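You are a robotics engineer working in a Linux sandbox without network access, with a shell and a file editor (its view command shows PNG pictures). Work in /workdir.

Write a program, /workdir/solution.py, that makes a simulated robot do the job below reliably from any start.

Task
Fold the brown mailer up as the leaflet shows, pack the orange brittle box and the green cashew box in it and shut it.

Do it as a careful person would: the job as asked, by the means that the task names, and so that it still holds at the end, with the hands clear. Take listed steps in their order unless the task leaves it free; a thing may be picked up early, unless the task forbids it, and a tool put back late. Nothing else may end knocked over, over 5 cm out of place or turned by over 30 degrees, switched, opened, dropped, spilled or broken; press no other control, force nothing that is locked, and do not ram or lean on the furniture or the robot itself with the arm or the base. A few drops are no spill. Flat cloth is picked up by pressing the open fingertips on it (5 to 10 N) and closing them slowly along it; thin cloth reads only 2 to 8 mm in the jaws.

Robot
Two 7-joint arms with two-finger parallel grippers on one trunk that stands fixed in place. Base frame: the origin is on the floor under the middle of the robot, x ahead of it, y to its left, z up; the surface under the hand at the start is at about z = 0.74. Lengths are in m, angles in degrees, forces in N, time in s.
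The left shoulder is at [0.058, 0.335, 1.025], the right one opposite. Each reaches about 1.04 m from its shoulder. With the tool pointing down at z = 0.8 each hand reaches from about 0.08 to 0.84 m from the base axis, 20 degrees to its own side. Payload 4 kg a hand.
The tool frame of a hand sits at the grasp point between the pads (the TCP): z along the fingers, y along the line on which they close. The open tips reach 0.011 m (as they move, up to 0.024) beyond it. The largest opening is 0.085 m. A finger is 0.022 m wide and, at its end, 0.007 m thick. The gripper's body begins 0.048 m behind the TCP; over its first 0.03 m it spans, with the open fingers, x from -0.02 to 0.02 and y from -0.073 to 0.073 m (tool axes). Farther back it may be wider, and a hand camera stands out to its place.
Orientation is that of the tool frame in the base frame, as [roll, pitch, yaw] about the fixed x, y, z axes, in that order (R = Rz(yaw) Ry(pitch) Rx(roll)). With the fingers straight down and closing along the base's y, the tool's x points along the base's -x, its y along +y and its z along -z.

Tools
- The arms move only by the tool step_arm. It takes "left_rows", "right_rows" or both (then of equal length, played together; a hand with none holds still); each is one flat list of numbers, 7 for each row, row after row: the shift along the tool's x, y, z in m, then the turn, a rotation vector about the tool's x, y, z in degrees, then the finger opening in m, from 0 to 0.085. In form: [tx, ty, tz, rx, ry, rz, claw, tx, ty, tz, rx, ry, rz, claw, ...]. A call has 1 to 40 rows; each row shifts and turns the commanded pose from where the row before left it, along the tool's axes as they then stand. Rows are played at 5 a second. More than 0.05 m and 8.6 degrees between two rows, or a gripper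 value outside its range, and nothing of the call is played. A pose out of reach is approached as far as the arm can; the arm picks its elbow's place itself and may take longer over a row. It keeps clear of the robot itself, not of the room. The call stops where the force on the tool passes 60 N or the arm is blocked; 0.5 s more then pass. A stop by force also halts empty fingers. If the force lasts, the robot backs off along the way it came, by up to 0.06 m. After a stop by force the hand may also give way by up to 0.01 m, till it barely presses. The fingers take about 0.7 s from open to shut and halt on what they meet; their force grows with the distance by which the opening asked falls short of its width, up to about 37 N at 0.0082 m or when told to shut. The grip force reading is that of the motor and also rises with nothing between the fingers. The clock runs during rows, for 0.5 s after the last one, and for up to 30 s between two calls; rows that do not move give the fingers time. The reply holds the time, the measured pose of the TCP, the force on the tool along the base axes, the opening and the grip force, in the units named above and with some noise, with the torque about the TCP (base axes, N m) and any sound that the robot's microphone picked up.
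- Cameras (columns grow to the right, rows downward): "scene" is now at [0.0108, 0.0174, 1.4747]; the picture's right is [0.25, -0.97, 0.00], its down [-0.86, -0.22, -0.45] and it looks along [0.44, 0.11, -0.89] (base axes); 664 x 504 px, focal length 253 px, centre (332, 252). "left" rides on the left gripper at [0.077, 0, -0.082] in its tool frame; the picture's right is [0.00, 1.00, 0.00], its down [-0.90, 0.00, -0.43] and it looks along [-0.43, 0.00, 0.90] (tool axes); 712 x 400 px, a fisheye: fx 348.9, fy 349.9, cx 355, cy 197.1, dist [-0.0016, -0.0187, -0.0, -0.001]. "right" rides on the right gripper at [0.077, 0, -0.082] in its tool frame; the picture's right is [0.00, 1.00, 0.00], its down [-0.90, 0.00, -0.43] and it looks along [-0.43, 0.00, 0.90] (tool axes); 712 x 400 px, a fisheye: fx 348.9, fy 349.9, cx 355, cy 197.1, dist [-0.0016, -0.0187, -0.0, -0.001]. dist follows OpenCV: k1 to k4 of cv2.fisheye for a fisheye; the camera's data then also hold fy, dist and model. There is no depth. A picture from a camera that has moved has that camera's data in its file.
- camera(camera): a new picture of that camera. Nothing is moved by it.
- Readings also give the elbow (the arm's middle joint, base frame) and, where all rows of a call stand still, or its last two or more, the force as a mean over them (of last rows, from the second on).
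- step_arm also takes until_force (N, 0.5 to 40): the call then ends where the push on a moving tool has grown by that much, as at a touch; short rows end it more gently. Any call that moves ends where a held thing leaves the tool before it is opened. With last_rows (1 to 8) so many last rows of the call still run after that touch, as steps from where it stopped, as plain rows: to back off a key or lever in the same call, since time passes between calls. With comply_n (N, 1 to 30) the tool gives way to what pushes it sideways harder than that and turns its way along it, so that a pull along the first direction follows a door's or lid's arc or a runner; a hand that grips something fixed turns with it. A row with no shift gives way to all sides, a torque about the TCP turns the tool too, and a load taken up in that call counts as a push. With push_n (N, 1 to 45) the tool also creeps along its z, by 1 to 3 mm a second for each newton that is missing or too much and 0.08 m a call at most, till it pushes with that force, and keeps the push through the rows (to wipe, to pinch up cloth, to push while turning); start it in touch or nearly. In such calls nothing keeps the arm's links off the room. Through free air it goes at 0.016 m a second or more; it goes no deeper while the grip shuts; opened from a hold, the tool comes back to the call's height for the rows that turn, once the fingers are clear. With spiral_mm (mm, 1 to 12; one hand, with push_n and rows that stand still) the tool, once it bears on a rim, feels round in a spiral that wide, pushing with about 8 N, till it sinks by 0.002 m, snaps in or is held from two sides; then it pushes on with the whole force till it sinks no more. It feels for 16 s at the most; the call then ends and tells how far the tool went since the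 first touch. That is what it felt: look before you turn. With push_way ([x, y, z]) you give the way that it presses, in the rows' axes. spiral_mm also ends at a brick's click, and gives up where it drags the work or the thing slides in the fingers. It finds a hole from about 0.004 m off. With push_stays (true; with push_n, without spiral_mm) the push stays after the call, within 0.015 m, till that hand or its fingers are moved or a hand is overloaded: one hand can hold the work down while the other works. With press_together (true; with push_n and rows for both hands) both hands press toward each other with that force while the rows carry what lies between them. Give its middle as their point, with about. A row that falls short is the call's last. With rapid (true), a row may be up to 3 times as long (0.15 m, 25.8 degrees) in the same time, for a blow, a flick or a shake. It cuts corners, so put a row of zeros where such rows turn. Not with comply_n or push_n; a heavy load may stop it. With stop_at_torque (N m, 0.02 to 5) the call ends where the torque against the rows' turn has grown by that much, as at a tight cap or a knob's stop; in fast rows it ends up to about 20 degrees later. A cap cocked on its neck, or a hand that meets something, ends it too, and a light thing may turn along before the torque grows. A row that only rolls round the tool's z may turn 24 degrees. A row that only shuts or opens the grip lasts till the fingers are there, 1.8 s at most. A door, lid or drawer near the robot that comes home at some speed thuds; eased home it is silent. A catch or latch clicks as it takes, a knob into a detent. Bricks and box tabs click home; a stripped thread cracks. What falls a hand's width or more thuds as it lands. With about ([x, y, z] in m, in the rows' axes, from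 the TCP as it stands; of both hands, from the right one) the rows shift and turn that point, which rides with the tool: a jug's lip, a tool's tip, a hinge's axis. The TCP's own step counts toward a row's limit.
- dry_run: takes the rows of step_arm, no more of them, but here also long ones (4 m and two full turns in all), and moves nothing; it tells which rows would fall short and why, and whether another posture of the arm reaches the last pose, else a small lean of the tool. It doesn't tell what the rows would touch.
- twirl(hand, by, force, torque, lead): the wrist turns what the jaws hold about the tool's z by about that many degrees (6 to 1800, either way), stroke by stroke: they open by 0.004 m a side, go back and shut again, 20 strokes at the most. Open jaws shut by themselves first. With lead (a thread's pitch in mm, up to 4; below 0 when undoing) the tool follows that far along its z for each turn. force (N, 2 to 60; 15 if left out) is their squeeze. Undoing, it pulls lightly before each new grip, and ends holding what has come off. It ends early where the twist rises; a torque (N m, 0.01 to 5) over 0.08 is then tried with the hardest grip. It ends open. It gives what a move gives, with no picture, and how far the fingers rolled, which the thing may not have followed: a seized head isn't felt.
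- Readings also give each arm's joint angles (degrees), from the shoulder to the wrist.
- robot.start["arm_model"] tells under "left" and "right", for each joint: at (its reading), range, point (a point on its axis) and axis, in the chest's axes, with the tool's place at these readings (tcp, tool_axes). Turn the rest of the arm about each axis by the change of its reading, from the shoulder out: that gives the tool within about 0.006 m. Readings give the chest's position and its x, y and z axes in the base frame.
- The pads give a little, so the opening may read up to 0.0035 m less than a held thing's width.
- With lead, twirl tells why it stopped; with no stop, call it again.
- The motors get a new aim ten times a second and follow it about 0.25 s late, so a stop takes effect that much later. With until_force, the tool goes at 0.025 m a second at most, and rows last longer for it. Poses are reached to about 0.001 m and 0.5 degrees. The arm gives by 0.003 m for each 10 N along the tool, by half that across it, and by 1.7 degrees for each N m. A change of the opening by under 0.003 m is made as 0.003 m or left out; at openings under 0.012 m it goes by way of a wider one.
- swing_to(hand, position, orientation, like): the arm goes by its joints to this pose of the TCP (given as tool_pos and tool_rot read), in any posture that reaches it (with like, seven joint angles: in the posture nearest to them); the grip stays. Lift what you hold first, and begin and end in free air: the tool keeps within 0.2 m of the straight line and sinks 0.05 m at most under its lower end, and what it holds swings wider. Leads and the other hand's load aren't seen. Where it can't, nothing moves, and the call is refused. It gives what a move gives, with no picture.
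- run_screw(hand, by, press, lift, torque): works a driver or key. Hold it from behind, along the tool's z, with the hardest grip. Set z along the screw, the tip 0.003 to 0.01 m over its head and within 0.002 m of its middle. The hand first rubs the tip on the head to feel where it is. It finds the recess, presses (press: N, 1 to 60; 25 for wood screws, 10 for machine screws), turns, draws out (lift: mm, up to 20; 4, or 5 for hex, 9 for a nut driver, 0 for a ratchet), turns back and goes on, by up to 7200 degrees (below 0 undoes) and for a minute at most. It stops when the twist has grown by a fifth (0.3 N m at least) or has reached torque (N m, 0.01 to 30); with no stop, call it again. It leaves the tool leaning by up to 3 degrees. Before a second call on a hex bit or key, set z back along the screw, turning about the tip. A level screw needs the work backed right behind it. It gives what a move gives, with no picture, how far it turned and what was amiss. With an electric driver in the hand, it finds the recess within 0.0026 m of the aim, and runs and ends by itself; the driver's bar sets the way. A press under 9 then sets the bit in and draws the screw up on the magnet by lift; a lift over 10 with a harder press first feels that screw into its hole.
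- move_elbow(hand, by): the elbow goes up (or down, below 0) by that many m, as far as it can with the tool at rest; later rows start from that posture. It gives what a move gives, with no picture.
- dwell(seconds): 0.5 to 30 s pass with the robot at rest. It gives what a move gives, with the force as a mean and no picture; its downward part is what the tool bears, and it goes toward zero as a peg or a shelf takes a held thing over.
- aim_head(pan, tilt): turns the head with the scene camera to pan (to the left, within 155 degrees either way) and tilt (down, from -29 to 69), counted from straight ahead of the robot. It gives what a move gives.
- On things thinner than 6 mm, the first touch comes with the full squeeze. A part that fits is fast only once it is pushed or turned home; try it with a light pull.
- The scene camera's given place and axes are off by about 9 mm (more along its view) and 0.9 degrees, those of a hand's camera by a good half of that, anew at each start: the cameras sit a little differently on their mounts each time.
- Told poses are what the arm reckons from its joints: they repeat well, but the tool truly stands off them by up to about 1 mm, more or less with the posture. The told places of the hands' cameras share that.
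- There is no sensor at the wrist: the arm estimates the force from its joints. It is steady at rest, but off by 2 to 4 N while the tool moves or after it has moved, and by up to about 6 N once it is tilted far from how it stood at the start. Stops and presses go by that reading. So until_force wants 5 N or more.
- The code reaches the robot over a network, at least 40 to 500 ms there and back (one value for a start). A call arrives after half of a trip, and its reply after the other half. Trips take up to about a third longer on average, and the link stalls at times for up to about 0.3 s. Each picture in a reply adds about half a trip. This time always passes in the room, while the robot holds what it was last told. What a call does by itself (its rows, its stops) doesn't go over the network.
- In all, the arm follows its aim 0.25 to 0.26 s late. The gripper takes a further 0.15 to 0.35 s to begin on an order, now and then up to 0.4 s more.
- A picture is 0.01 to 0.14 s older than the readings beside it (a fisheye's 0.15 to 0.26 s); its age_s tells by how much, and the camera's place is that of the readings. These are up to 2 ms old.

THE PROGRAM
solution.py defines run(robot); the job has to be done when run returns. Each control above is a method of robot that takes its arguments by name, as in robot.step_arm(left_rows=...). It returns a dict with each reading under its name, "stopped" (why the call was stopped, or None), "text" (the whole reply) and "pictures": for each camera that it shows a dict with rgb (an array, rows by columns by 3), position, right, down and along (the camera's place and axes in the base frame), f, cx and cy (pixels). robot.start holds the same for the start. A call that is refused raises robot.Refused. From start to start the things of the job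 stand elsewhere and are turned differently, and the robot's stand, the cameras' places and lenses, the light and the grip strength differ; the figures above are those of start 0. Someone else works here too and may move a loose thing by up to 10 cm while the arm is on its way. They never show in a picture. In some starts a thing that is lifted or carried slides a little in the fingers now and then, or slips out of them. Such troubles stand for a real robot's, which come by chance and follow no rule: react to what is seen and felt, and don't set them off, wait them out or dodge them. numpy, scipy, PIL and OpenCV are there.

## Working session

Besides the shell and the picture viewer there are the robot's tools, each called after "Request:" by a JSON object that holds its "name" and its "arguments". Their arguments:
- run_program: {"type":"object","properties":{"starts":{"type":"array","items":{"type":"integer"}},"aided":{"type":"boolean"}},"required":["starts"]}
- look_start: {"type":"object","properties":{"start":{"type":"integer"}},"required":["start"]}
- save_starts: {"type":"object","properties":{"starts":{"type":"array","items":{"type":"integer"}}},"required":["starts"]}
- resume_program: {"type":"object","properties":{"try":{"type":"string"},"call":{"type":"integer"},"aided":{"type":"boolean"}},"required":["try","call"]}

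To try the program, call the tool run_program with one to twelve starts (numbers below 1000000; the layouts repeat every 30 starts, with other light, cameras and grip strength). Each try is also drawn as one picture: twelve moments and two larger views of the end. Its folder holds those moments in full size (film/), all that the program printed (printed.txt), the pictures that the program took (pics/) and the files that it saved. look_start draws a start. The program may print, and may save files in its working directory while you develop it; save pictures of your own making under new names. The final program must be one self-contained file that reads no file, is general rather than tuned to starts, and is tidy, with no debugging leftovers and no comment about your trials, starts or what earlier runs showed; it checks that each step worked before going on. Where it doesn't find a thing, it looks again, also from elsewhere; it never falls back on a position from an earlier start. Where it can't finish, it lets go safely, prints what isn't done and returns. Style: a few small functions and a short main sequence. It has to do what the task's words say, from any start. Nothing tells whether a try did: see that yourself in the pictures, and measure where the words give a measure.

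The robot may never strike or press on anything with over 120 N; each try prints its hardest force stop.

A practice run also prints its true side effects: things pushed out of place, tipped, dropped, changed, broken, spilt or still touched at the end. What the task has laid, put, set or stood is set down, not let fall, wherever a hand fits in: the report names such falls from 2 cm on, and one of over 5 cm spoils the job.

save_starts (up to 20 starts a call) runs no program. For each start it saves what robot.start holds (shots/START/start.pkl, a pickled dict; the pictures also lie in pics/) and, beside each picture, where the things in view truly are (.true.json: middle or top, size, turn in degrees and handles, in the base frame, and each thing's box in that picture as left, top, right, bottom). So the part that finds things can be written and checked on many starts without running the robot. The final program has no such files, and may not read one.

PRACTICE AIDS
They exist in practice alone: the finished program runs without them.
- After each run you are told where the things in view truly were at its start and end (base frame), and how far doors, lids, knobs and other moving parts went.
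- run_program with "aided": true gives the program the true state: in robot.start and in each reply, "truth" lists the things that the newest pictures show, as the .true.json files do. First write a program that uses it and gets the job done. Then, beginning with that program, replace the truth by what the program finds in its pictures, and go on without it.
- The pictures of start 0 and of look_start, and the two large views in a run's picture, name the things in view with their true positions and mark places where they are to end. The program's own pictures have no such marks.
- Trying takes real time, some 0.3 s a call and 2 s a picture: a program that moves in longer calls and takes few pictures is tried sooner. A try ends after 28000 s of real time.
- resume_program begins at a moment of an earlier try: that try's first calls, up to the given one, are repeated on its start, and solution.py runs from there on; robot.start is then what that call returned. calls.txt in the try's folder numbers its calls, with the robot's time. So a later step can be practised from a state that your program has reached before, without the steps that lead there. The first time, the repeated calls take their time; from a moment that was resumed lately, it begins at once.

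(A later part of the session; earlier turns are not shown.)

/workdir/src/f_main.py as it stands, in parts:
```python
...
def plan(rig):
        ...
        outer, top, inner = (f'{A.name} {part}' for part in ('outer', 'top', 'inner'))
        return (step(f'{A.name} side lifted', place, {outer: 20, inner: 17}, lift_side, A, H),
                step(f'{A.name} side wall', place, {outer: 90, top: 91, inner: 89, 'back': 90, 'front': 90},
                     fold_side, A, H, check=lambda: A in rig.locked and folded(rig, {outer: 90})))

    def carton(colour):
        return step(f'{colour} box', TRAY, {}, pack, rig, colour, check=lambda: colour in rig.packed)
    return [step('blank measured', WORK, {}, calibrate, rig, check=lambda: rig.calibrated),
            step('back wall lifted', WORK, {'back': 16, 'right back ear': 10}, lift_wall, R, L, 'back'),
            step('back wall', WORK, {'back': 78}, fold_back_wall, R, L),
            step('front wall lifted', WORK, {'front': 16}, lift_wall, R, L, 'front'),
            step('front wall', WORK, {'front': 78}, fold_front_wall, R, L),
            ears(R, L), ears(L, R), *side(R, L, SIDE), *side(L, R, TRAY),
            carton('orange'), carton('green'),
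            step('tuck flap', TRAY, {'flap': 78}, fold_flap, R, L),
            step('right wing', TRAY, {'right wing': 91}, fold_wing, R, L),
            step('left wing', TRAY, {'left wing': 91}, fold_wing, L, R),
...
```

```bash
cd /workdir && awk '/^== green box /,/^== tuck flap/' runs/059_start10/log.txt | cut -c1-250; echo; awk '/^== green box /,/^== tuck flap/' runs/059_start22/log.txt | cut -c1-250
```

```text
== green box (resume at call 211, t=525.4)
    fit green [212] share 1.00 err 2,-1 y1.2  0.0s
213 pick L-488,-53,60 w74 f-1,1,-1 R191,-25,140 f0,-0,0 | M0,-0 y-0.1
    fit green [214] share 0.99 err -0,-0 y0.6  0.0s
215 pick L-487,-51,29 w74 f-2,-1,-1 R191,-25,140 f0,-0,0 | M0,-0 y-0.1
216 pick L-487,-51,6 w74 f-1,-1,1 R191,-25,140 f0,-0,-0 | M0,-0 y-0.1
217 pick L-487,-51,3 w48 f-1,-1,-2 R191,-25,140 f0,-0,0 | M0,-0 y-0.1
218 put L-201,-15,35 w45 f-2,-1,-1 R191,-25,140 f-0,-1,1 STOP stopped in row 20 (left hand): the held thing left the tool; the commanded pose is now the measured one | M0,-0 y-0.1 green@-248,-20,10 y112
219 put L-200,-14,35 w45 f-1,-1,-1 R192,-24,139 f-1,-1,0 | M0,-0 y-0.1
!! PRINT green box: the left hand does not hold the green box any more
220 let_go L-200,-14,107 w57 f-1,-0,-2 R192,-24,139 f-1,-1,1 | M0,-0 y-0.1
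221 let_go L-200,-15,107 w56 f-1,-0,-2 R203,-25,208 f-0,0,1 | M0,-0 y-0.1
222 park L-179,-22,141 f-1,1,-2 R191,-24,140 f1,-1,1 | M0,-0 y-0.1
    fit brown [223, 224, 225] share 0.94 err -1,0 y0.1 B=89/89 rbe=86/90 F=89/90 rfe=87/90 lbe=86/90 lfe=86/90 ro=88/90 ri=89/87 rt=90/92 lo=88/90 li=89/87 lt=91/93 0.4s
!! FAILED green box
!! PRINT failed: green box
== green box+ (resume at call 225, t=549.0)
    fit green [226] share 1.00 err 1,1 y0.5  0.0s
227 pick L-249,-21,60 w73 f-2,0,-1 R191,-25,140 f1,-1,0 | M1,-0 y-0.1
    fit green [228] share 1.00 err -0,-0 y-0.2  0.0s
229 pick L-247,-21,30 w73 f-1,-1,-0 R191,-25,140 f1,-1,1 | M1,-0 y-0.1
230 pick L-247,-20,6 w73 f-1,-1,-1 R191,-25,140 f1,-1,1 | M1,-0 y-0.1
231 pick L-247,-21,4 w48 f-0,-1,-2 R191,-25,140 f1,-1,1 | M1,-0 y-0.1
232 put L-200,-15,35 w48 f-1,-0,-2 R191,-25,140 f1,-1,1 | M1,-0 y-0.1 green@-201,-14,41 y90
233 put L26,2,80 w48 f-2,1,-2 R191,-25,140 f0,-0,1 | M1,-0 y-0.1 green@26,2,85 y90
    fit green [234] share 0.45 err -1,2 y0.7  0.0s
    fit green [234] share 0.77 err 1,1 y0.4  0.0s
235 put L26,0,76 w48 f-1,1,0 R191,-25,140 f0,-0,1 | M1,-0 y-0.1 green@26,0,82 y90
236 put L26,0,8 w48 f-2,-1,3 R191,-25,140 f0,-0,1 | M1,-0 y-0.1 green@27,1,13 y90
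237 put L26,0,35 w57 f-1,-1,-1 R191,-25,140 f0,-0,0 | M1,-0 y-0.1
238 find_from_above L-1,-5,150 f-1,-0,-2 R191,-25,140 f-0,0,1 | M1,-0 y-0.1
    fit green [239] share 0.98 err 0,0 y0.3  0.0s
    fit green [239] share 0.47 err -1,0 y0.3  0.0s
    fit green [239] share 0.47 err -3,-0 y0.3  0.0s
240 park L-178,-22,139 f-1,-0,-1 R191,-25,140 f1,-0,-1 | M1,-0 y-0.1
    fit brown [241, 242, 243] share 0.94 err -0,0 y0.1 B=89/89 rbe=86/90 F=89/90 rfe=86/90 lbe=86/90 lfe=86/90 ro=88/90 ri=89/87 rt=90/92 lo=88/90 li=89/87 lt=91/92 0.4s
== tuck flap (resume at call 243, t=575.6)

== green box (resume at call 233, t=544.3)
    fit green [234] share 1.00 err -3,-2 y179.7  0.0s
235 pick L-386,136,61 w74 f1,-1,1 R188,-26,139 f1,1,-1 | M1,-0 y-0.2
    fit green [236] share 0.99 err 0,0 y179.8  0.0s
237 pick L-382,138,30 w74 f1,-1,1 R188,-26,139 f0,1,-1 | M1,-0 y-0.2
238 pick L-382,137,6 w74 f0,0,1 R188,-26,139 f1,1,-1 | M1,-0 y-0.2
239 pick L-382,137,4 w47 f0,0,0 R188,-26,139 f0,1,-1 | M1,-0 y-0.2
240 put L-199,-16,36 w47 f1,-1,1 R188,-26,139 f0,1,-1 | M1,-0 y-0.2 green@-199,-14,42 y270
241 put L-42,1,80 w44 f1,-0,-0 !!off q50,55,-9,57,8,69,122 R188,-26,139 f0,0,-2 STOP stopped in row 6 (left hand): the held thing left the tool; the commanded pose is now the measured one | M2,-0 y-0.1 green@-129,2,10 y-89
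242 put L26,3,80 w44 f0,0,0 R187,-26,140 f0,0,-2 | M2,-0 y-0.1
!! PRINT green box: the left hand does not hold the green box any more
243 let_go L26,2,152 w56 f-1,-0,0 R187,-26,140 f0,1,-2 | M2,-0 y-0.1
244 let_go L26,3,152 w56 f-1,-1,0 R199,-26,209 f0,1,-0 | M2,-0 y-0.1
245 park L-183,-24,140 f0,-1,0 R187,-26,140 f2,1,-0 | M2,-0 y-0.1
    fit brown [246, 247, 248] share 0.89 err -2,-0 y-0.1 B=89/89 rbe=86/90 F=89/90 rfe=87/90 lbe=86/90 lfe=87/90 ro=87/90 ri=59/88 rt=52/92 lo=88/90 li=89/89 lt=91/90 0.3s
!! FAILED green box
!! PRINT failed: green box
== green box+ (resume at call 248, t=566.9)
    fit green [249] share 1.00 err 2,-2 y-179.5  0.0s
250 find_from_above L-1,-5,150 f-0,0,2 R188,-26,140 f2,0,-0 | M2,0 y0.1
    fit green [251] share 0.00 err 674,195 y-91.0  0.0s
    fit green [251] share 0.03 err 20,29 y0.0  0.0s
    fit green [251] share 0.00 err 613,171 y-46.0  0.0s
252 find_from_above L-191,-20,200 f0,-1,0 R188,-26,140 f1,0,-0 | M2,0 y0.1
    fit green [253] share 1.00 err 1,-0 y-179.3  0.0s
    fit green [253] share 0.51 err 3,-1 y-179.5  0.0s
    fit green [253] share 0.52 err 5,-2 y-179.8  0.0s
254 slide_carton L-130,1,74 f1,-1,1 R188,-26,140 f2,0,-1 | M2,0 y0.1
255 slide_carton L-130,1,19 f0,0,3 R188,-25,140 f2,0,-1 STOP stopped in row 2 (left hand): the force on the tool changed by as much as was asked; the commanded pose now lies on the row's line, as far along as the tool got | M2,0 y-0.0
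256 slide_carton L-210,-0,26 f-0,-0,1 R188,-25,140 f2,0,-1 | M2,0 y-0.0 green@-205,1,10 y-89
257 find_from_above L0,-5,149 f0,-1,1 R188,-26,140 f2,0,-1 | M2,0 y-0.0
    fit green [258] share 1.00 err 2,1 y0.1  0.0s
    fit green [258] share 0.61 err 8,11 y179.9  0.0s
    fit green [258] share 0.45 err 14,21 y-179.8  0.0s
259 park L-182,-24,140 f0,-1,1 R189,-26,140 f2,1,-1 | M2,0 y-0.0
    fit brown [260, 261, 262] share 0.87 err -1,0 y0.1 B=89/89 rbe=86/90 F=89/90 rfe=87/90 lbe=86/90 lfe=86/90 ro=88/90 ri=58/88 rt=51/92 lo=87/90 li=89/90 lt=91/90 0.3s
!! FAILED green box+
!! PRINT failed: green box+
== green box++ (resume at call 262, t=591.1)
    fit green [263] share 0.92 err 2,-2 y-178.4  0.0s
264 pick L-208,-1,60 w75 f1,0,1 R187,-26,140 f1,1,-1 | M1,-0 y-0.1
    fit green [265] share 1.00 err 1,-1 y-179.4  0.0s
266 pick L-208,-0,30 w75 f0,-1,1 R187,-26,140 f1,1,-1 | M1,-0 y-0.1
267 pick L-207,-1,6 w75 f-0,-0,1 R187,-26,140 f2,1,-1 | M1,-0 y-0.1
268 pick L-207,-1,4 w47 f0,-1,2 R187,-26,140 f2,1,-1 | M1,-0 y-0.1
269 put L-199,-15,36 w47 f0,0,0 R187,-26,140 f2,1,-1 | M39,-49 y22.8 orange@-7,-63,12 y114 green@-200,-16,42 y91
270 put L27,2,81 w47 f-0,-0,-0 R187,-26,140 f1,0,-1 | M136,-78 y17.6 B=91 rt=92 orange@83,-86,12 y109 green@27,1,87 y91
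    fit green [271] share 0.00 err 238,446 y-136.0  0.0s
    fit green [271] share 0.00 err 244,-454 y149.0  0.0s
272 put L26,2,77 w47 f-2,-1,2 R187,-26,140 f1,-0,-1 | M136,-78 y17.7 green@27,2,84 y91
273 put L28,3,77 w47 f0,-1,2 !!off q52,66,-17,34,15,80,118 R187,-26,140 f1,-0,-1 STOP stopped in row 1 (left hand): the force on the tool changed by as much as was asked; the commanded pose now lies on the row's line, as far along as the tool got | M
274 put L-231,-15,33 w47 f-0,0,1 R187,-26,140 f1,-0,-1 | M141,-83 y22.9 orange@88,-96,12 y114 green@-232,-16,39 y90
275 put L-232,-15,6 w47 f0,-1,1 R187,-26,140 f1,0,-1 | M141,-83 y22.9 green@-233,-16,12 y90
!! PRINT green box: the green box came down on the rim
276 let_go L-232,-17,81 w59 f0,-1,0 R187,-26,140 f1,-0,-1 | M141,-83 y22.9 green@-234,-18,10 y90
277 let_go L-233,-17,80 w59 f1,-1,-0 R199,-26,209 f-0,-1,-0 | M141,-83 y22.9
278 park L-184,-25,142 f0,-1,1 R186,-26,140 f0,0,0 | M141,-83 y22.9
    fit brown [279, 280, 281] share 0.04 err -123,123 y1.7 B=89/90 rbe=86/90 F=89/90 rfe=87/90 lbe=86/90 lfe=86/90 ro=88/90 ri=58/88 rt=51/92 lo=87/90 li=89/90 lt=91/89 0.3s
    fit brown [279, 280, 281] share 0.64 err 2,-1 y0.5 B=90/90 rbe=86/90 F=88/90 rfe=87/90 lbe=84/90 lfe=84/90 ro=88/90 ri=58/88 rt=50/92 lo=86/90 li=89/90 lt=91/89 0.3s
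!! FAILED green box++
!! PRINT failed: green box++
== green box+++ (resume at call 281, t=627.8)
282 pinch_front L-277,183,142 f-1,-1,1 R-6,-85,74 w30 f0,-0,-0 | M-2,1 y-0.4
283 pinch_front L-277,183,142 f-0,-1,1 R-6,-61,35 w3 f-3,0,5 | M-3,0 y0.2
284 shift_tray L-181,-26,142 f0,-1,-1 R-5,-61,34 w3 f3,-0,2 | M-3,1 y0.2 orange@-60,9,12 y92
285 release_front L-181,-26,141 f-0,-1,0 R-5,-85,149 w30 f1,-0,-1 | M-2,0 y0.2
286 park L-181,-26,142 f1,-1,2 R190,-25,138 f2,-1,-0 | M-2,0 y0.1
    fit brown [287, 288, 289] share 0.86 err -1,-0 y0.2 B=90/90 rbe=86/90 F=89/90 rfe=86/90 lbe=85/90 lfe=85/90 ro=89/90 ri=58/88 rt=50/91 lo=87/90 li=89/90 lt=91/89 0.4s
    fit green [290] share 1.00 err -2,1 y0.8  0.0s
291 pick L-230,-21,63 w75 f-0,-1,0 R193,-26,138 f1,-0,-0 | M1,0 y-0.2
    fit green [292] share 1.00 err -0,1 y0.8  0.0s
293 pick L-230,-19,33 w75 f0,-0,1 R193,-26,138 f2,0,-0 | M1,0 y-0.2
294 pick L-230,-19,9 w75 f-0,-1,1 R193,-26,138 f2,0,-0 | M1,0 y-0.2
295 pick L-230,-19,7 w47 f-0,-1,-0 R193,-26,138 f1,-0,-0 | M1,0 y-0.2 green@-230,-18,10 y91
296 put L-202,-16,38 w47 f1,-0,0 R193,-26,138 f2,-0,-0 | M1,0 y-0.2 green@-202,-16,41 y-90
297 put L24,1,80 w47 f1,-1,-0 R193,-26,138 f0,0,-0 | M1,0 y-0.2 green@24,1,84 y-89
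    fit green [298] share 0.49 err 1,-2 y179.8  0.0s
    fit green [298] share 0.69 err -1,2 y179.3  0.0s
299 put L25,2,77 w47 f1,-1,1 R193,-26,138 f0,-0,-0 | M1,0 y-0.2 green@24,2,80 y-89
300 put L24,2,10 w47 f-2,-1,7 R193,-26,138 f1,0,-0 | M1,0 y-0.2 green@24,2,13 y-90
301 put L24,2,35 w58 f0,-0,2 R193,-26,138 f1,0,-0 | M1,0 y-0.2
302 find_from_above L-1,-6,150 f0,-0,1 R193,-26,138 f0,0,-0 | M1,0 y-0.2
    fit green [303] share 0.97 err -1,1 y-179.5  0.0s
    fit green [303] share 0.51 err 0,1 y-179.6  0.0s
    fit green [303] share 0.24 err 2,1 y-179.6  0.0s
304 park L-178,-26,143 f0,-1,1 R193,-26,138 f0,1,-0 | M1,0 y-0.2
    fit brown [305, 306, 307] share 0.88 err -2,0 y0.1 B=90/90 rbe=86/90 F=89/90 rfe=86/90 lbe=86/90 lfe=85/90 ro=88/90 ri=58/88 rt=50/91 lo=88/90 li=89/90 lt=91/89 0.4s
308 raise_elbow.move_elbow L-177,-26,142 f-0,-1,1 R194,-26,138 f0,1,-0 | M2,-0 y-0.1
== tuck flap (resume at call 308, t=694.9)
```

```bash
cd /workdir && sed -n 266,274p runs/059_start22/calls.txt | cut -c1-300; ls runs/059_start22 runs/059_start22/film; ls runs/059_start22/pics | grep -E "^(26[0-9]|27[0-9]|28[01])" | head -30; cat sheet.py
```

```text
266 601.3 s step_arm
267 603.0 s step_arm
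268 605.1 s step_arm
269 611.1 s step_arm
270 613.5 s step_arm
271 613.8 s camera
272 615.3 s step_arm
273 616.9 s step_arm
274 620.3 s step_arm
runs/059_start22:
calls.txt
film
film.png
fits.pkl
log.txt
pics
printed.txt
solution.py
states.pkl

runs/059_start22/film:
00_0s.png
01_44s.png
02_103s.png
03_174s.png
04_317s.png
05_449s.png
06_538s.png
07_569s.png
08_658s.png
09_779s.png
10_895s.png
11_929s.png
261_scene.json
261_scene.png
262_left.json
262_left.png
263_right.json
263_right.png
265_scene.json
265_scene.png
267_left.json
267_left.png
277_scene.json
277_scene.png
278_left.json
278_left.png
279_right.json
279_right.png
280_scene.json
280_scene.png
"""sheet.py RUN call... : side-by-side pictures with those call numbers (as in log.txt)."""
import sys,cv2,glob,numpy as np
run=glob.glob(f'runs/{sys.argv[1]}*')[0]
ims=[cv2.imread(glob.glob(f'{run}/pics/{int(c)+1:03d}_*.png')[0]) for c in sys.argv[2:]]
ims=[cv2.copyMakeBorder(i[:400],0,0,0,712-i.shape[1],0) for i in ims]
n=min(3,len(ims)); ims+=[ims[0]*0]*(-len(ims)%n)
cv2.imwrite('m.png',np.vstack([np.hstack(ims[i:i+n]) for i in range(0,len(ims),n)]))
```

View /workdir/runs/059_start22/film.png

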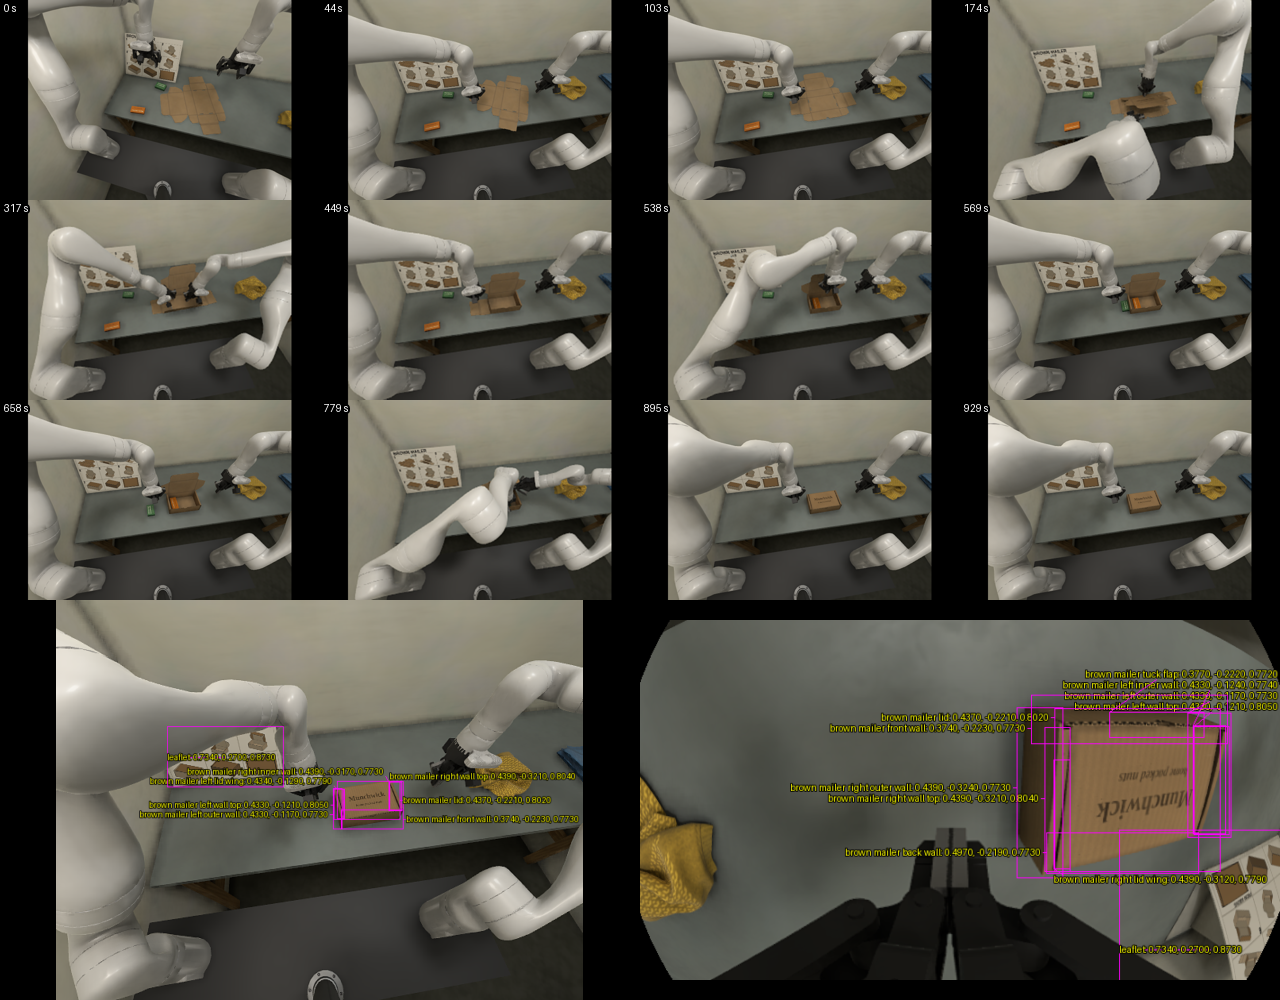

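```bash
cd /workdir && awk '/^== front wall \(/,/^== right ears/' runs/059_start1/log.txt | cut -c1-330; echo; awk '/^== tuck flap \(/,/^== right wing/' runs/059_start6/log.txt | cut -c1-250; echo; grep -E "^(20[5-9]|21[01]) " runs/059_start6/log.txt | cut -c1-250
```

```text
== front wall (resume at call 72, t=184.0)
73 hold L-15,11,24 f1,-3,0 R178,-38,137 f-1,-0,1 | M-2,-0 y-0.3
74 hold L-13,13,3 f-6,-8,25 R178,-38,137 f-1,-0,1 | M0,2 y-0.3
75 fold_front_wall L-12,13,3 f-6,-8,26 R29,-142,8 f-1,-0,0 | M0,2 y-0.3
76 crease L-11,17,5 f2,-4,2 R31,-46,42 f-0,-1,3 STOP stopped in row 25 (left hand): the force on the tool passed its limit at 60 N (the readings are from after the stop); the commanded pose is now the measured one | M0,21 y4.6 B=75 F=97
77 crease L-13,18,3 w2 f-2,-3,24 R29,-40,34 f2,-8,8 | M0,24 y4.9 F=104
78 crease.dwell L-13,18,3 w2 f-2,-3,24 R29,-39,33 f1,-5,6 | M0,24 y4.9 F=107 rfe=6
79 crease L-13,18,3 w2 f-1,-3,24 R30,-105,40 f-0,-0,0 | M0,24 y4.8 F=59 rfe=11
80 park L-192,-33,139 f-0,-2,1 R178,-37,140 f-0,-0,1 | M-1,22 y4.7
    fit brown [81, 82, 83] share 0.85 err 2,0 y0.3 B=76/75 rbe=3/5 F=59/59 0.2s
    fit brown [81, 82, 83] share 0.85 err 2,0 y0.3 B=76/75 rbe=3/5 F=59/59 0.2s
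    fit brown [81, 82, 83] share 0.86 err 2,1 y0.3 B=76/75 rbe=3/5 F=58/59 0.2s
!! FAILED front wall
!! PRINT failed: front wall
== front wall+ (resume at call 83, t=215.2)
84 hold L-16,12,23 f1,-4,-1 R171,-74,140 f-0,-0,1 | M-2,-0 y-0.2
85 hold L-13,14,2 w1 f-7,-7,26 R171,-75,140 f-0,0,1 | M3,2 y-0.4
86 fold_front_wall L-13,14,2 w1 f-7,-7,26 R29,-142,8 f-0,-1,0 | M3,2 y-0.4
87 crease L-13,15,2 w2 f-6,-6,24 R30,-37,34 f3,-3,8 | M3,2 y-0.1 F=137 lfe=-3 rfe=-3
88 crease.dwell L-13,15,2 w2 f-5,-6,24 R30,-37,33 f3,-2,7 | M3,3 y-0.1 lfe=-6 rfe=-7
89 crease L-13,15,2 w2 f-4,-6,23 R30,-105,40 f0,1,3 | M3,3 y-0.1 F=82 lfe=-1 rfe=3
90 park L-197,-39,139 f2,-1,0 R172,-74,139 f-1,-1,2 | M2,1 y-0.0
    fit brown [91, 92, 93] share 0.92 err 2,1 y0.2 B=76/75 rbe=3/5 F=79/82 0.2s
    fit brown [91, 92, 93] share 0.92 err 2,1 y0.2 B=76/75 rbe=3/5 F=77/82 0.2s
    fit brown [91, 92, 93] share 0.77 err 2,1 y0.2 B=76/75 rbe=3/5 F=69/82 0.2s
== right ears (resume at call 93, t=246.1)

== tuck flap (resume at call 269, t=593.7)
270 fold_flap L-130,61,183 w40 f-1,0,-0 R188,-24,139 f3,2,1 | M1,1 y0.2
271 fold_flap L-130,62,133 w3 f1,1,-1 R189,-24,139 f3,2,1 | M1,-0 y0.2
272 fold_flap L-130,62,133 w3 f-1,0,-1 R-77,89,221 f-1,4,1 | M1,1 y0.3
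273 crease L-130,62,133 w3 f1,1,-0 R-77,21,163 f3,2,8 | M-0,-1 y-1.4 T=128 green@26,-2,13 y89
274 crease.dwell L-130,62,133 w3 f-0,1,1 R-76,20,162 f3,2,7 | M1,2 y0.2 green@27,1,13 y90
275 crease L-130,62,133 w3 f2,1,1 R-76,30,217 f2,2,1 | M2,1 y0.4 T=77
276 fold_flap L-130,62,133 w3 f-0,-0,-0 R185,-50,213 f-0,3,-1 | M2,2 y0.7
277 fold_flap L-130,-49,188 w40 f-1,0,0 R184,-50,214 f0,3,-1 | M2,2 y0.8
278 park L-181,-28,137 f-1,1,-1 R188,-25,139 f2,1,2 | M2,2 y0.8
    fit brown [279, 280, 281] share 0.89 err -1,-0 y0.0 B=89/90 rbe=86/90 F=89/90 rfe=86/90 lbe=86/90 lfe=85/90 ro=87/90 ri=89/88 rt=90/92 lo=88/90 li=89/86 lt=91/94 T=75/77 0.4s
    fit brown [279, 280, 281] share 0.93 err -1,-0 y0.0 B=90/90 rbe=86/90 F=89/90 rfe=86/90 lbe=86/90 lfe=85/90 ro=87/90 ri=89/88 rt=90/92 lo=88/90 li=89/86 lt=91/94 T=45/77 0.4s
    fit brown [279, 280, 281] share 0.86 err -1,-0 y0.0 B=90/90 rbe=86/90 F=89/90 rfe=86/90 lbe=86/90 lfe=85/90 ro=87/90 ri=89/88 rt=90/92 lo=88/90 li=89/86 lt=91/94 T=0/77 0.4s
!! FAILED tuck flap
!! PRINT failed: tuck flap
== tuck flap+ (resume at call 281, t=637.2)
282 fold_flap L-129,61,186 w40 f-0,0,0 R187,-29,139 f1,2,1 | M1,0 y-0.0
283 fold_flap L-130,62,135 w3 f-2,1,-1 R187,-29,139 f1,2,1 | M1,0 y-0.0
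284 fold_flap L-130,62,135 w3 f-3,-1,-1 R-76,88,221 f0,3,0 | M1,0 y0.3
285 crease L-130,62,135 w3 f-1,0,-0 R-76,20,161 f2,2,4 | M1,2 y0.4 T=129 green@27,2,13 y92
286 crease.dwell L-131,62,135 w3 f-2,3,0 R-76,20,160 f3,2,2 | M2,4 y1.9 green@28,5,13 y93
287 crease L-130,62,135 w3 f-1,2,-0 R-77,30,216 f2,1,0 | M3,4 y2.4 T=78
288 fold_flap L-130,62,135 w3 f-1,2,-0 R184,-51,213 f-1,3,-1 | M3,4 y2.4
289 fold_flap L-130,-50,191 w40 f-1,1,0 R184,-51,214 f0,3,-1 | M3,4 y2.4
290 park L-182,-26,140 f1,0,1 R186,-30,138 f2,4,2 | M3,4 y2.4
    fit brown [291, 292, 293] share 0.94 err -0,-1 y-0.2 B=89/90 rbe=86/90 F=89/90 rfe=86/90 lbe=86/90 lfe=85/90 ro=88/90 ri=89/88 rt=90/92 lo=88/90 li=89/86 lt=91/94 T=77/78 0.4s
    fit brown [291, 292, 293] share 0.95 err -0,-1 y-0.2 B=90/90 rbe=86/90 F=89/90 rfe=86/90 lbe=86/90 lfe=85/90 ro=88/90 ri=89/88 rt=90/92 lo=88/90 li=89/86 lt=91/94 T=74/78 0.4s
    fit brown [291, 292, 293] share 0.93 err -1,-1 y-0.1 B=90/90 rbe=86/90 F=89/90 rfe=86/90 lbe=86/90 lfe=85/90 ro=88/90 ri=89/88 rt=90/92 lo=88/90 li=89/86 lt=91/94 T=46/78 0.4s
== right wing (resume at call 293, t=683.8)

205 hold L-181,-25,140 f-0,0,1 R18,1,2 f5,-3,37 | M0,1 y0.1
206 lift_side L-220,-0,19 w50 f-2,-1,-0 R18,1,2 f6,-3,37 | M0,1 y0.1
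207 lift_side L-208,0,3 w50 f-4,3,3 R18,1,2 f6,-3,37 | M0,1 y0.1
208 lift_side L-180,0,57 w51 f-8,0,7 R18,1,2 f6,-3,37 | M0,1 y0.1 li=41 lt=17
209 lift_side L-255,-0,8 f-1,0,0 R18,1,2 f5,-3,37 ELB0.39 | M0,1 y0.1 li=16 lt=4
210 lift_side L-230,1,21 f1,-0,-0 !!off q-5,51,-41,113,11,13,148 R19,1,3 f3,0,5 STOP stopped in row 4 (right hand): the force on the tool passed its limit at 60 N (the readings are from after the stop); the commanded pose is now the measured one | M2
211 lift_side L-250,0,49 f-2,2,1 R19,1,2 f7,-2,34 ELB0.39 | M2,1 y-0.1 lo=20
```

```bash
cd /workdir && for d in runs/057* runs/059*; do echo "# $d"; grep -E "(orange|green)@" $d/log.txt | grep -vE "^[0-9]+ (put|pack|let_go)" | sed -E 's/ L-?[0-9].*\|//' | cut -c1-120 | head -8;  grep -E "fit (orange|green) .*share (0\.[5-9]|1)" $d/log.txt | awk '{print $2,$5,$7}' | tr '\n' ';'; echo; done
```

```text
# runs/057_start10

# runs/057_start18
194 pick M1,0 y0.0 orange@-403,-143,9 y17
212 slide_carton M3,1 y-0.1 orange@-42,2,12 y271
222 slide_carton M1,-1 y0.1 orange@-36,-5,12 y-84
251 crease M-0,-1 y-1.8 T=128 orange@-40,-5,12 y-86 green@26,-2,13 y89
289 shut_lid M3,1 y-0.2 green@29,0,13 y90
orange 0.98 -3,-1;orange 0.97 -4,-2;orange 0.56 1,-17;orange 0.94 -9,-1;orange 0.94 -8,-1;orange 0.78 -15,-1;orange 0.78 -8,-1;orange 0.74 -4,-1;green 1.00 3,1;green 0.93 3,0;green 0.74 9,-1;
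# runs/057_start24
231 pick M1,0 y-0.2 orange@-612,64,9 y81
268 crease M0,-2 y-1.3 T=128 orange@-49,3,12 y270 green@26,-4,13 y89
269 crease.dwell M1,0 y-0.0 orange@-48,5,12 y-89 green@26,-1,13 y90
286 release_front M0,-0 y-0.2 green@26,-3,13 y90
292 pinch_front M1,-1 y0.2 orange@-48,1,12 y-89 green@27,-4,13 y90
300 release_front M1,-2 y0.2 orange@-48,0,12 y-89 green@27,-5,13 y90
306 shut_lid M2,2 y-0.3 orange@-46,5,12 y-89
orange 1.00 -1,4;orange 1.00 0,6;orange 0.58 1,-17;orange 0.81 -8,-0;green 1.00 3,2;green 1.00 4,2;green 0.66 11,-2;
# runs/057_start6

# runs/059_start1
238 crease M-4,-3 y-2.2 T=130 orange@-51,-0,12 y269 green@24,-3,13 y268
274 release_front M2,-1 y0.2 orange@-45,1,12 y-89 green@30,1,13 y270
orange 0.99 -1,-1;orange 0.96 -1,0;orange 0.64 0,-0;orange 0.80 -2,1;orange 1.00 -0,0;orange 0.94 2,2;green 1.00 2,-2;green 0.98 1,0;green 0.76 -1,-1;green 0.71 -3,0;green 0.98 -2,1;green 0.75 -0,0;
# runs/059_start10
266 release_front M-1,-0 y-0.4 orange@-51,2,12 y91 green@25,1,13 y90
272 pinch_front M1,-1 y0.2 orange@-49,-0,12 y91
282 release_front M1,-2 y0.2 green@27,-1,13 y90
orange 0.98 1,-2;orange 0.78 1,-1;orange 0.97 1,1;orange 0.85 -4,-1;green 1.00 2,-1;green 0.99 -0,-0;green 1.00 1,1;green 1.00 -0,-0;green 0.77 1,1;green 0.98 0,0;
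# runs/059_start21
191 pick M0,1 y0.2 orange@-470,-158,9 y112
227 crease M-3,-2 y-2.0 T=130 orange@-52,1,12 y89 green@23,-3,13 y269
252 pinch_front M-0,-1 y0.2 orange@-49,-0,12 y92 green@26,-1,13 y271
orange 1.00 -2,5;orange 0.98 -1,1;orange 0.64 1,1;orange 0.99 1,1;orange 0.94 -5,-1;green 1.00 1,-5;green 0.99 1,-1;green 0.67 -2,-1;green 0.91 -1,0;green 0.66 0,-1;
# runs/059_start22
256 slide_carton M2,0 y-0.0 green@-205,1,10 y-89
284 shift_tray M-3,1 y0.2 orange@-60,9,12 y92
295 pick M1,0 y-0.2 green@-230,-18,10 y91
313 crease.dwell M3,3 y1.6 orange@-54,10,12 y94 green@27,6,13 y-88
314 crease M4,2 y1.6 T=78 orange@-54,8,12 y94
332 release_front M-0,-0 y-0.2 orange@-57,8,12 y92 green@24,1,13 y-90
orange 0.99 2,4;orange 0.98 1,-1;orange 0.74 -1,1;orange 0.73 1,-0;orange 0.99 0,-0;orange 0.92 -5,-2;green 1.00 -3,-2;green 0.99 0,0;green 1.00 2,-2;green 1.00 1,-0;green 0.51 3,-1;green 0.52 5,-2;green 1.00 2,1;green 0.61 8,11;green 0.92 2,-2;green 1.00 1,-1;green 1.00 -2,1;green 1.00 -0,1;green 0.69 -1,2;green 0.97 -1,1;green 0.51 0,1;
# runs/059_start6
273 crease M-0,-1 y-1.4 T=128 green@26,-2,13 y89
274 crease.dwell M1,2 y0.2 green@27,1,13 y90
285 crease M1,2 y0.4 T=129 green@27,2,13 y92
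286 crease.dwell M2,4 y1.9 green@28,5,13 y93
295 pinch_front M0,2 y0.4 rt=92 orange@-51,3,12 y92 green@26,2,13 y90
297 fold_wing M2,2 y0.4 green@28,2,13 y90
300 crease M1,2 y0.7 LID=-3 rw=153 orange@-50,2,12 y92 green@26,2,13 y91
304 release_front M0,1 y0.5 orange@-51,2,12 y92
orange 0.99 1,4;orange 0.98 1,1;orange 0.70 1,0;orange 1.00 2,1;orange 0.92 -4,-1;green 1.00 2,2;green 1.00 0,0;green 0.53 -0,-1;green 0.82 2,0;green 0.98 1,1;green 0.59 -1,2;
# runs/059_start8
194 pick M0,-0 y-0.0 orange@-648,-42,9 y127
229 crease M-1,-1 y-0.8 T=130 green@26,-0,13 y89
230 crease.dwell M0,1 y0.1 orange@-43,4,12 y90 green@27,4,13 y90
orange 0.98 -1,2;orange 0.99 0,-1;orange 0.70 -0,-1;orange 0.98 -0,-1;orange 0.98 -2,-3;green 1.00 2,2;green 0.95 -1,0;green 0.61 0,-1;green 0.52 2,-2;green 0.97 1,-2;green 0.66 -1,-1;
```

```bash
cd /workdir && for d in runs/059*; do echo "# $d"; awk '/^== back wall lifted/,/^== right ears/' $d/log.txt | grep -E "^[0-9]+ (crease |lift_wall)" | grep -E "=" | sed -E 's/ (L|R)-?[0-9]+,-?[0-9]+,-?[0-9]+//g; s/lift_wall/lw/' | cut -c1-100 | grep -vE "r[bf]e=(5[0-9]|6[0-9]|2[5-9]|3[0-9]) *$" ; done 2>&1 | head -90
```

```text
# runs/059_start1
38 lw f-6,-11,30 w3 f1,3,2 | M1,2 y-0.2 rbe=45
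39 lw f-5,-11,30 w3 f1,5,-4 | M1,2 y-0.3 B=61
41 lw f-4,-11,29 f-1,-1,3 | M1,2 y-0.4 B=13 rbe=-1
42 lw f-4,-11,29 f1,1,-0 | M1,2 y-0.5 B=17 rbe=11
50 crease f-8,-10,31 f-0,7,2 | M-1,2 y0.1 tilt2 B=137 rbe=-2
52 crease f-8,-10,32 f1,1,1 | M-1,2 y-0.0 B=94 lbe=-1 rbe=5
64 lw f-6,-10,32 w3 f-2,3,2 | M-1,1 y-0.2 rfe=44
65 lw f-4,-10,31 w3 f1,0,8 | M0,2 y-0.1 F=49
67 lw f-4,-9,32 f-2,4,4 | M0,2 y-0.0 F=9 rfe=-1
68 lw f-4,-9,32 f0,1,0 | M0,2 y-0.0 F=16 rfe=11
76 crease f2,-4,2 f-0,-1,3 STOP stopped in row 25 (left hand): the force on the tool passed its limi
77 crease w2 f-2,-3,24 f2,-8,8 | M0,24 y4.9 F=104
79 crease w2 f-1,-3,24 f-0,-0,0 | M0,24 y4.8 F=59 rfe=11
87 crease w2 f-6,-6,24 f3,-3,8 | M3,2 y-0.1 F=137 lfe=-3 rfe=-3
89 crease w2 f-4,-6,23 f0,1,3 | M3,3 y-0.1 F=82 lfe=-1 rfe=3
# runs/059_start10
38 lw f-6,-5,28 w3 f3,-2,1 | M2,2 y-0.1 rbe=45
39 lw f-5,-5,28 w3 f0,0,-5 | M2,2 y-0.2 B=61
41 lw f-5,-5,27 f-1,-2,4 | M3,2 y-0.4 B=12 rbe=-1
42 lw f-4,-5,27 f1,-1,-0 | M3,2 y-0.4 B=17 rbe=11
50 crease f-7,-4,30 f0,5,2 | M1,2 y-0.0 tilt2 B=136 rbe=-1
52 crease f-7,-4,29 f1,-0,1 | M1,2 y-0.1 B=92 lbe=-1 rbe=6
64 lw f-7,-4,31 w3 f-0,-2,2 | M1,1 y-0.2 rfe=45
65 lw f-6,-4,30 w3 f6,-5,3 | M3,2 y-0.1 F=49
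67 lw f-6,-4,31 f-0,0,4 | M3,2 y-0.1 F=10 rfe=-1
68 lw f-5,-4,30 f2,-1,-0 | M3,2 y-0.1 F=16 rfe=11
76 crease f-4,-2,21 f1,-4,6 | M3,7 y1.0 B=76 F=134 rfe=0
78 crease f-4,-2,20 f1,1,1 | M3,7 y0.9 F=79 rfe=10
# runs/059_start21
38 lw f-10,-5,28 w3 f1,3,-0 | M2,3 y-0.0 rbe=45
39 lw f-9,-5,27 w3 f-1,6,-7 | M2,2 y-0.3 B=61
41 lw f-8,-4,27 f1,0,3 | M2,2 y-0.3 B=14 rbe=-1
42 lw f-8,-4,27 f1,3,1 | M2,2 y-0.3 rbe=11
50 crease f-7,-4,29 f-0,10,3 | M-0,2 y0.1 tilt2 B=137 rbe=-2
52 crease f-7,-5,29 f0,-0,-0 | M-0,2 y0.1 B=94 lbe=-1 rbe=5
64 lw f-9,-5,30 w3 f-3,2,2 | M1,1 y-0.1 rfe=44
65 lw f-9,-5,30 w3 f2,-0,3 | M1,2 y-0.1 F=49
67 lw f-8,-4,30 f-0,2,3 | M1,2 y-0.1 F=10 rfe=-1
68 lw f-8,-4,29 f2,-0,-1 | M1,2 y-0.1 F=15 rfe=11
76 crease f-6,1,21 f-0,-2,5 | M1,7 y1.3 B=76 F=134 rfe=0
78 crease f-5,1,21 f1,1,-2 | M1,7 y1.3 F=79 rfe=10
# runs/059_start22
68 lw f-7,-6,30 w3 f4,1,-0 | M3,3 y-0.1 rbe=46
69 lw f-6,-5,31 w3 f2,4,-9 | M3,3 y-0.6 B=62
71 lw f-5,-4,30 f-1,-1,3 | M4,3 y-0.2 B=15 rbe=-1
72 lw f-4,-4,29 f1,0,1 | M4,4 y-0.2 rbe=12
80 crease f-10,-5,34 f-0,7,3 | M1,2 y0.0 tilt2 B=137 rbe=-2
82 crease f-10,-5,35 f-0,1,0 | M1,2 y-0.0 B=94 lbe=-1 rbe=5
94 lw f-11,-6,36 w3 f-1,-0,1 | M1,1 y-0.1 rfe=44
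95 lw f-9,-5,35 w3 f2,-3,8 | M2,2 y0.0 F=49
97 lw f-9,-5,35 f-1,3,4 | M2,2 y0.0 F=9 rfe=-1
98 lw f-9,-5,34 f2,2,-1 | M2,2 y0.0 F=16 rfe=11
106 crease f-5,-0,24 f1,-1,7 | M4,8 y1.3 B=76 F=134 rfe=-0
108 crease f-4,-0,24 f1,-0,-1 | M4,8 y1.2 F=80 rfe=10
# runs/059_start6
80 lw f-7,-6,27 w3 f2,2,2 | M2,2 y-0.0 rbe=45
81 lw f-7,-6,28 w3 f1,8,-2 | M2,2 y-0.0 B=62
83 lw f-6,-5,27 f1,0,4 | M3,2 y-0.0 B=14 rbe=-1
84 lw f-5,-5,26 f1,4,1 | M3,2 y-0.1 B=17 rbe=12
92 crease f-9,-4,29 f1,6,2 | M1,2 y0.3 B=136 rbe=-1
94 crease f-9,-4,30 f1,2,2 | M2,2 y0.3 B=93 lbe=-1 rbe=8
106 lw f-8,-5,32 w3 f2,2,3 | M2,1 y0.1 rfe=45
107 lw f-6,-4,31 w3 f3,-0,4 | M2,2 y0.2 F=50
109 lw f-7,-4,32 f-2,4,4 | M2,2 y0.3 F=10 rfe=-1
110 lw f-6,-4,32 f3,2,1 | M2,2 y0.3 F=16 rfe=11
118 crease f-1,1,20 f2,-1,8 | M3,8 y1.4 B=75 F=134 rfe=-0
120 crease f-1,1,20 f1,3,0 | M3,8 y1.4 F=80 rfe=10
# runs/059_start8
38 lw f-5,-5,30 w3 f1,-2,0 | M2,2 y-0.2 rbe=45
39 lw f-5,-5,31 w3 f-2,1,-4 | M2,2 y-0.2 B=61
41 lw f-4,-5,30 f-1,-4,4 | M2,2 y-0.3 B=12 rbe=-1
42 lw f-4,-4,30 f2,0,-1 | M2,2 y-0.3 B=16 rbe=11
50 crease f-9,-3,34 f0,6,2 | M1,2 y0.0 tilt2 B=137 rbe=-2
52 crease f-9,-3,34 f1,-2,-1 | M1,2 y0.0 B=94 lbe=-1 rbe=5
64 lw f-7,-4,34 w3 f-2,-5,2 | M2,1 y-0.2 rfe=45
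65 lw f-7,-5,34 w3 f1,-7,3 | M2,2 y0.0 F=49
67 lw f-6,-4,34 f-2,1,5 | M2,2 y-0.0 F=10 rfe=-1
68 lw f-6,-4,34 f0,-0,-1 | M3,2 y0.0 F=16 rfe=11
76 crease f-4,-2,24 f-0,-4,8 | M2,6 y1.0 B=76 F=135 rfe=-1
78 crease f-4,-2,24 f-0,0,0 | M2,6 y1.1 F=80 rfe=8
```

```bash
cd /workdir && awk '/^== left wing/,/^== lid tucked/' runs/059_start22/log.txt | cut -c1-150 | grep -v fit; cat kin.py | head -70; sed -n 1,30p room3.py
```

```text
== left wing (resume at call 336, t=793.0)
337 pinch_front L-178,-21,139 f0,-1,1 R-5,-86,75 w30 f0,0,-0 | M1,1 y-0.1
338 pinch_front L-178,-21,139 f-1,-1,2 R-5,-63,34 w3 f1,1,-1 | M1,-0 y0.2
339 fold_wing L-178,-21,139 f-1,-1,2 R-5,-63,34 w3 f0,-2,14 | M1,-0 y0.2
340 fold_wing L-180,6,131 f-1,-1,2 R-5,-63,34 w3 f2,-2,16 | M1,-0 y0.1
341 fold_wing L-184,40,125 f-1,-1,2 R-5,-63,34 w3 f0,-2,13 ELB0.43 | M1,-0 y0.1
342 raise_elbow.move_elbow L-184,40,125 f-2,-1,2 R-5,-62,34 w3 f1,-2,13 | M1,-0 y0.1
343 fold_wing L-131,86,124 f-2,-1,2 R-5,-62,34 w3 f1,-2,10 | M1,-0 y0.1
344 crease L-51,40,124 f-4,-2,2 R-5,-62,33 w3 f1,-1,12 | M1,-0 y0.0 lw=152
345 crease.dwell L-51,40,125 f-2,-2,2 R-5,-62,32 w3 f1,-1,7 | M1,-0 y0.1
346 crease L-127,30,124 f-1,-0,2 R-5,-62,32 w3 f1,-1,10 | M1,-0 y0.2 lw=91
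347 fold_wing L-142,10,125 f-1,-1,2 R-5,-62,32 w3 f2,-0,9 | M1,-0 y0.2
348 release_front L-141,10,125 f-2,-1,3 R-4,-86,150 w30 f1,1,-1 | M1,-0 y0.3 F=90
349 park L-179,-21,140 f-1,-0,1 R191,-32,140 f0,0,-0 | M1,-0 y0.3
== lid tucked in (resume at call 352, t=848.1)
import numpy as np, pickle
from scipy.spatial.transform import Rotation as Rot
class Arm:
    def __init__(s, start, h):
        m=start['arm_model'][h]; s.h=h
        s.q0=np.array(m['at']); s.lim=np.array(m['range']); c=np.array(start['chest position'])
        s.pt=np.array(m['point'])+c; s.ax=np.array(m['axis']); s.ax/=np.linalg.norm(s.ax,axis=1)[:,None]
        s.tcp=np.array(m['tcp'])+c; s.Rt=Rot.from_matrix(np.array(m['tool_axes']).T).as_matrix()
    def fk(s,q):
        R=np.eye(3); t=np.zeros(3); P=[];A=[]
        for i in range(7):
            p=R@s.pt[i]+t; a=R@s.ax[i]; P.append(p); A.append(a)
            th=np.radians(q[i]-s.q0[i]); K=np.array([[0,-a[2],a[1]],[a[2],0,-a[0]],[-a[1],a[0],0]])
            Q=np.eye(3)+np.sin(th)*K+(1-np.cos(th))*K@K
            R=Q@R; t=Q@(t-p)+p
        return R@s.tcp+t, R@s.Rt, np.array(P), np.array(A)
    def jac(s,q):
        p,R,P,A=s.fk(q)
        return p,R,P,np.vstack([np.cross(A,p-P).T,A.T])
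    def ik(s,q,pd,Rd,it=30):
        q=np.array(q,float)
        for _ in range(it):
            p,R,P,J=s.jac(q)
            e=np.r_[pd-p,Rot.from_matrix(Rd@R.T).as_rotvec()]
            if np.linalg.norm(e)<1e-5: break
            dq=J.T@np.linalg.solve(J@J.T+1e-4*np.eye(6),e)
            dq*=min(1,0.3/np.abs(dq).max())
            q=np.clip(q+np.degrees(dq),s.lim[:,0],s.lim[:,1])
        return q,np.linalg.norm(e)
if __name__=='__main__':
    for i in range(30):
        d=pickle.load(open(f'shots/{i}/start.pkl','rb'))
        print(i,d['left_joint angles'],np.round(d['left_elbow'],2),d['left_tool_rot'][2],'|',d['right_joint angles'],np.round(d['right_elbow'],2), d['chest position'][2])
import cv2,numpy as np,cam
ims=[]
for i in range(30):
    c=cam.load(f'shots/{i}/pics/000_scene.png')
    im=cam.plane(c,(0,0,0.74),(0,-1,0),(1,0,0),(-0.68,-0.33),(0.2,0.62),0.002)[:,:,::-1].copy()
    for y in (0.44,0.5): cv2.line(im,(int((0.68-y)/0.002),0),(int((0.68-y)/0.002),400),(255,0,0),1)
    cv2.putText(im,str(i),(3,15),0,0.55,(0,255,255),2); ims.append(im[:200,:170])
cv2.imwrite('m.png',np.vstack([np.hstack(ims[r*10:r*10+10]) for r in range(3)]))
```

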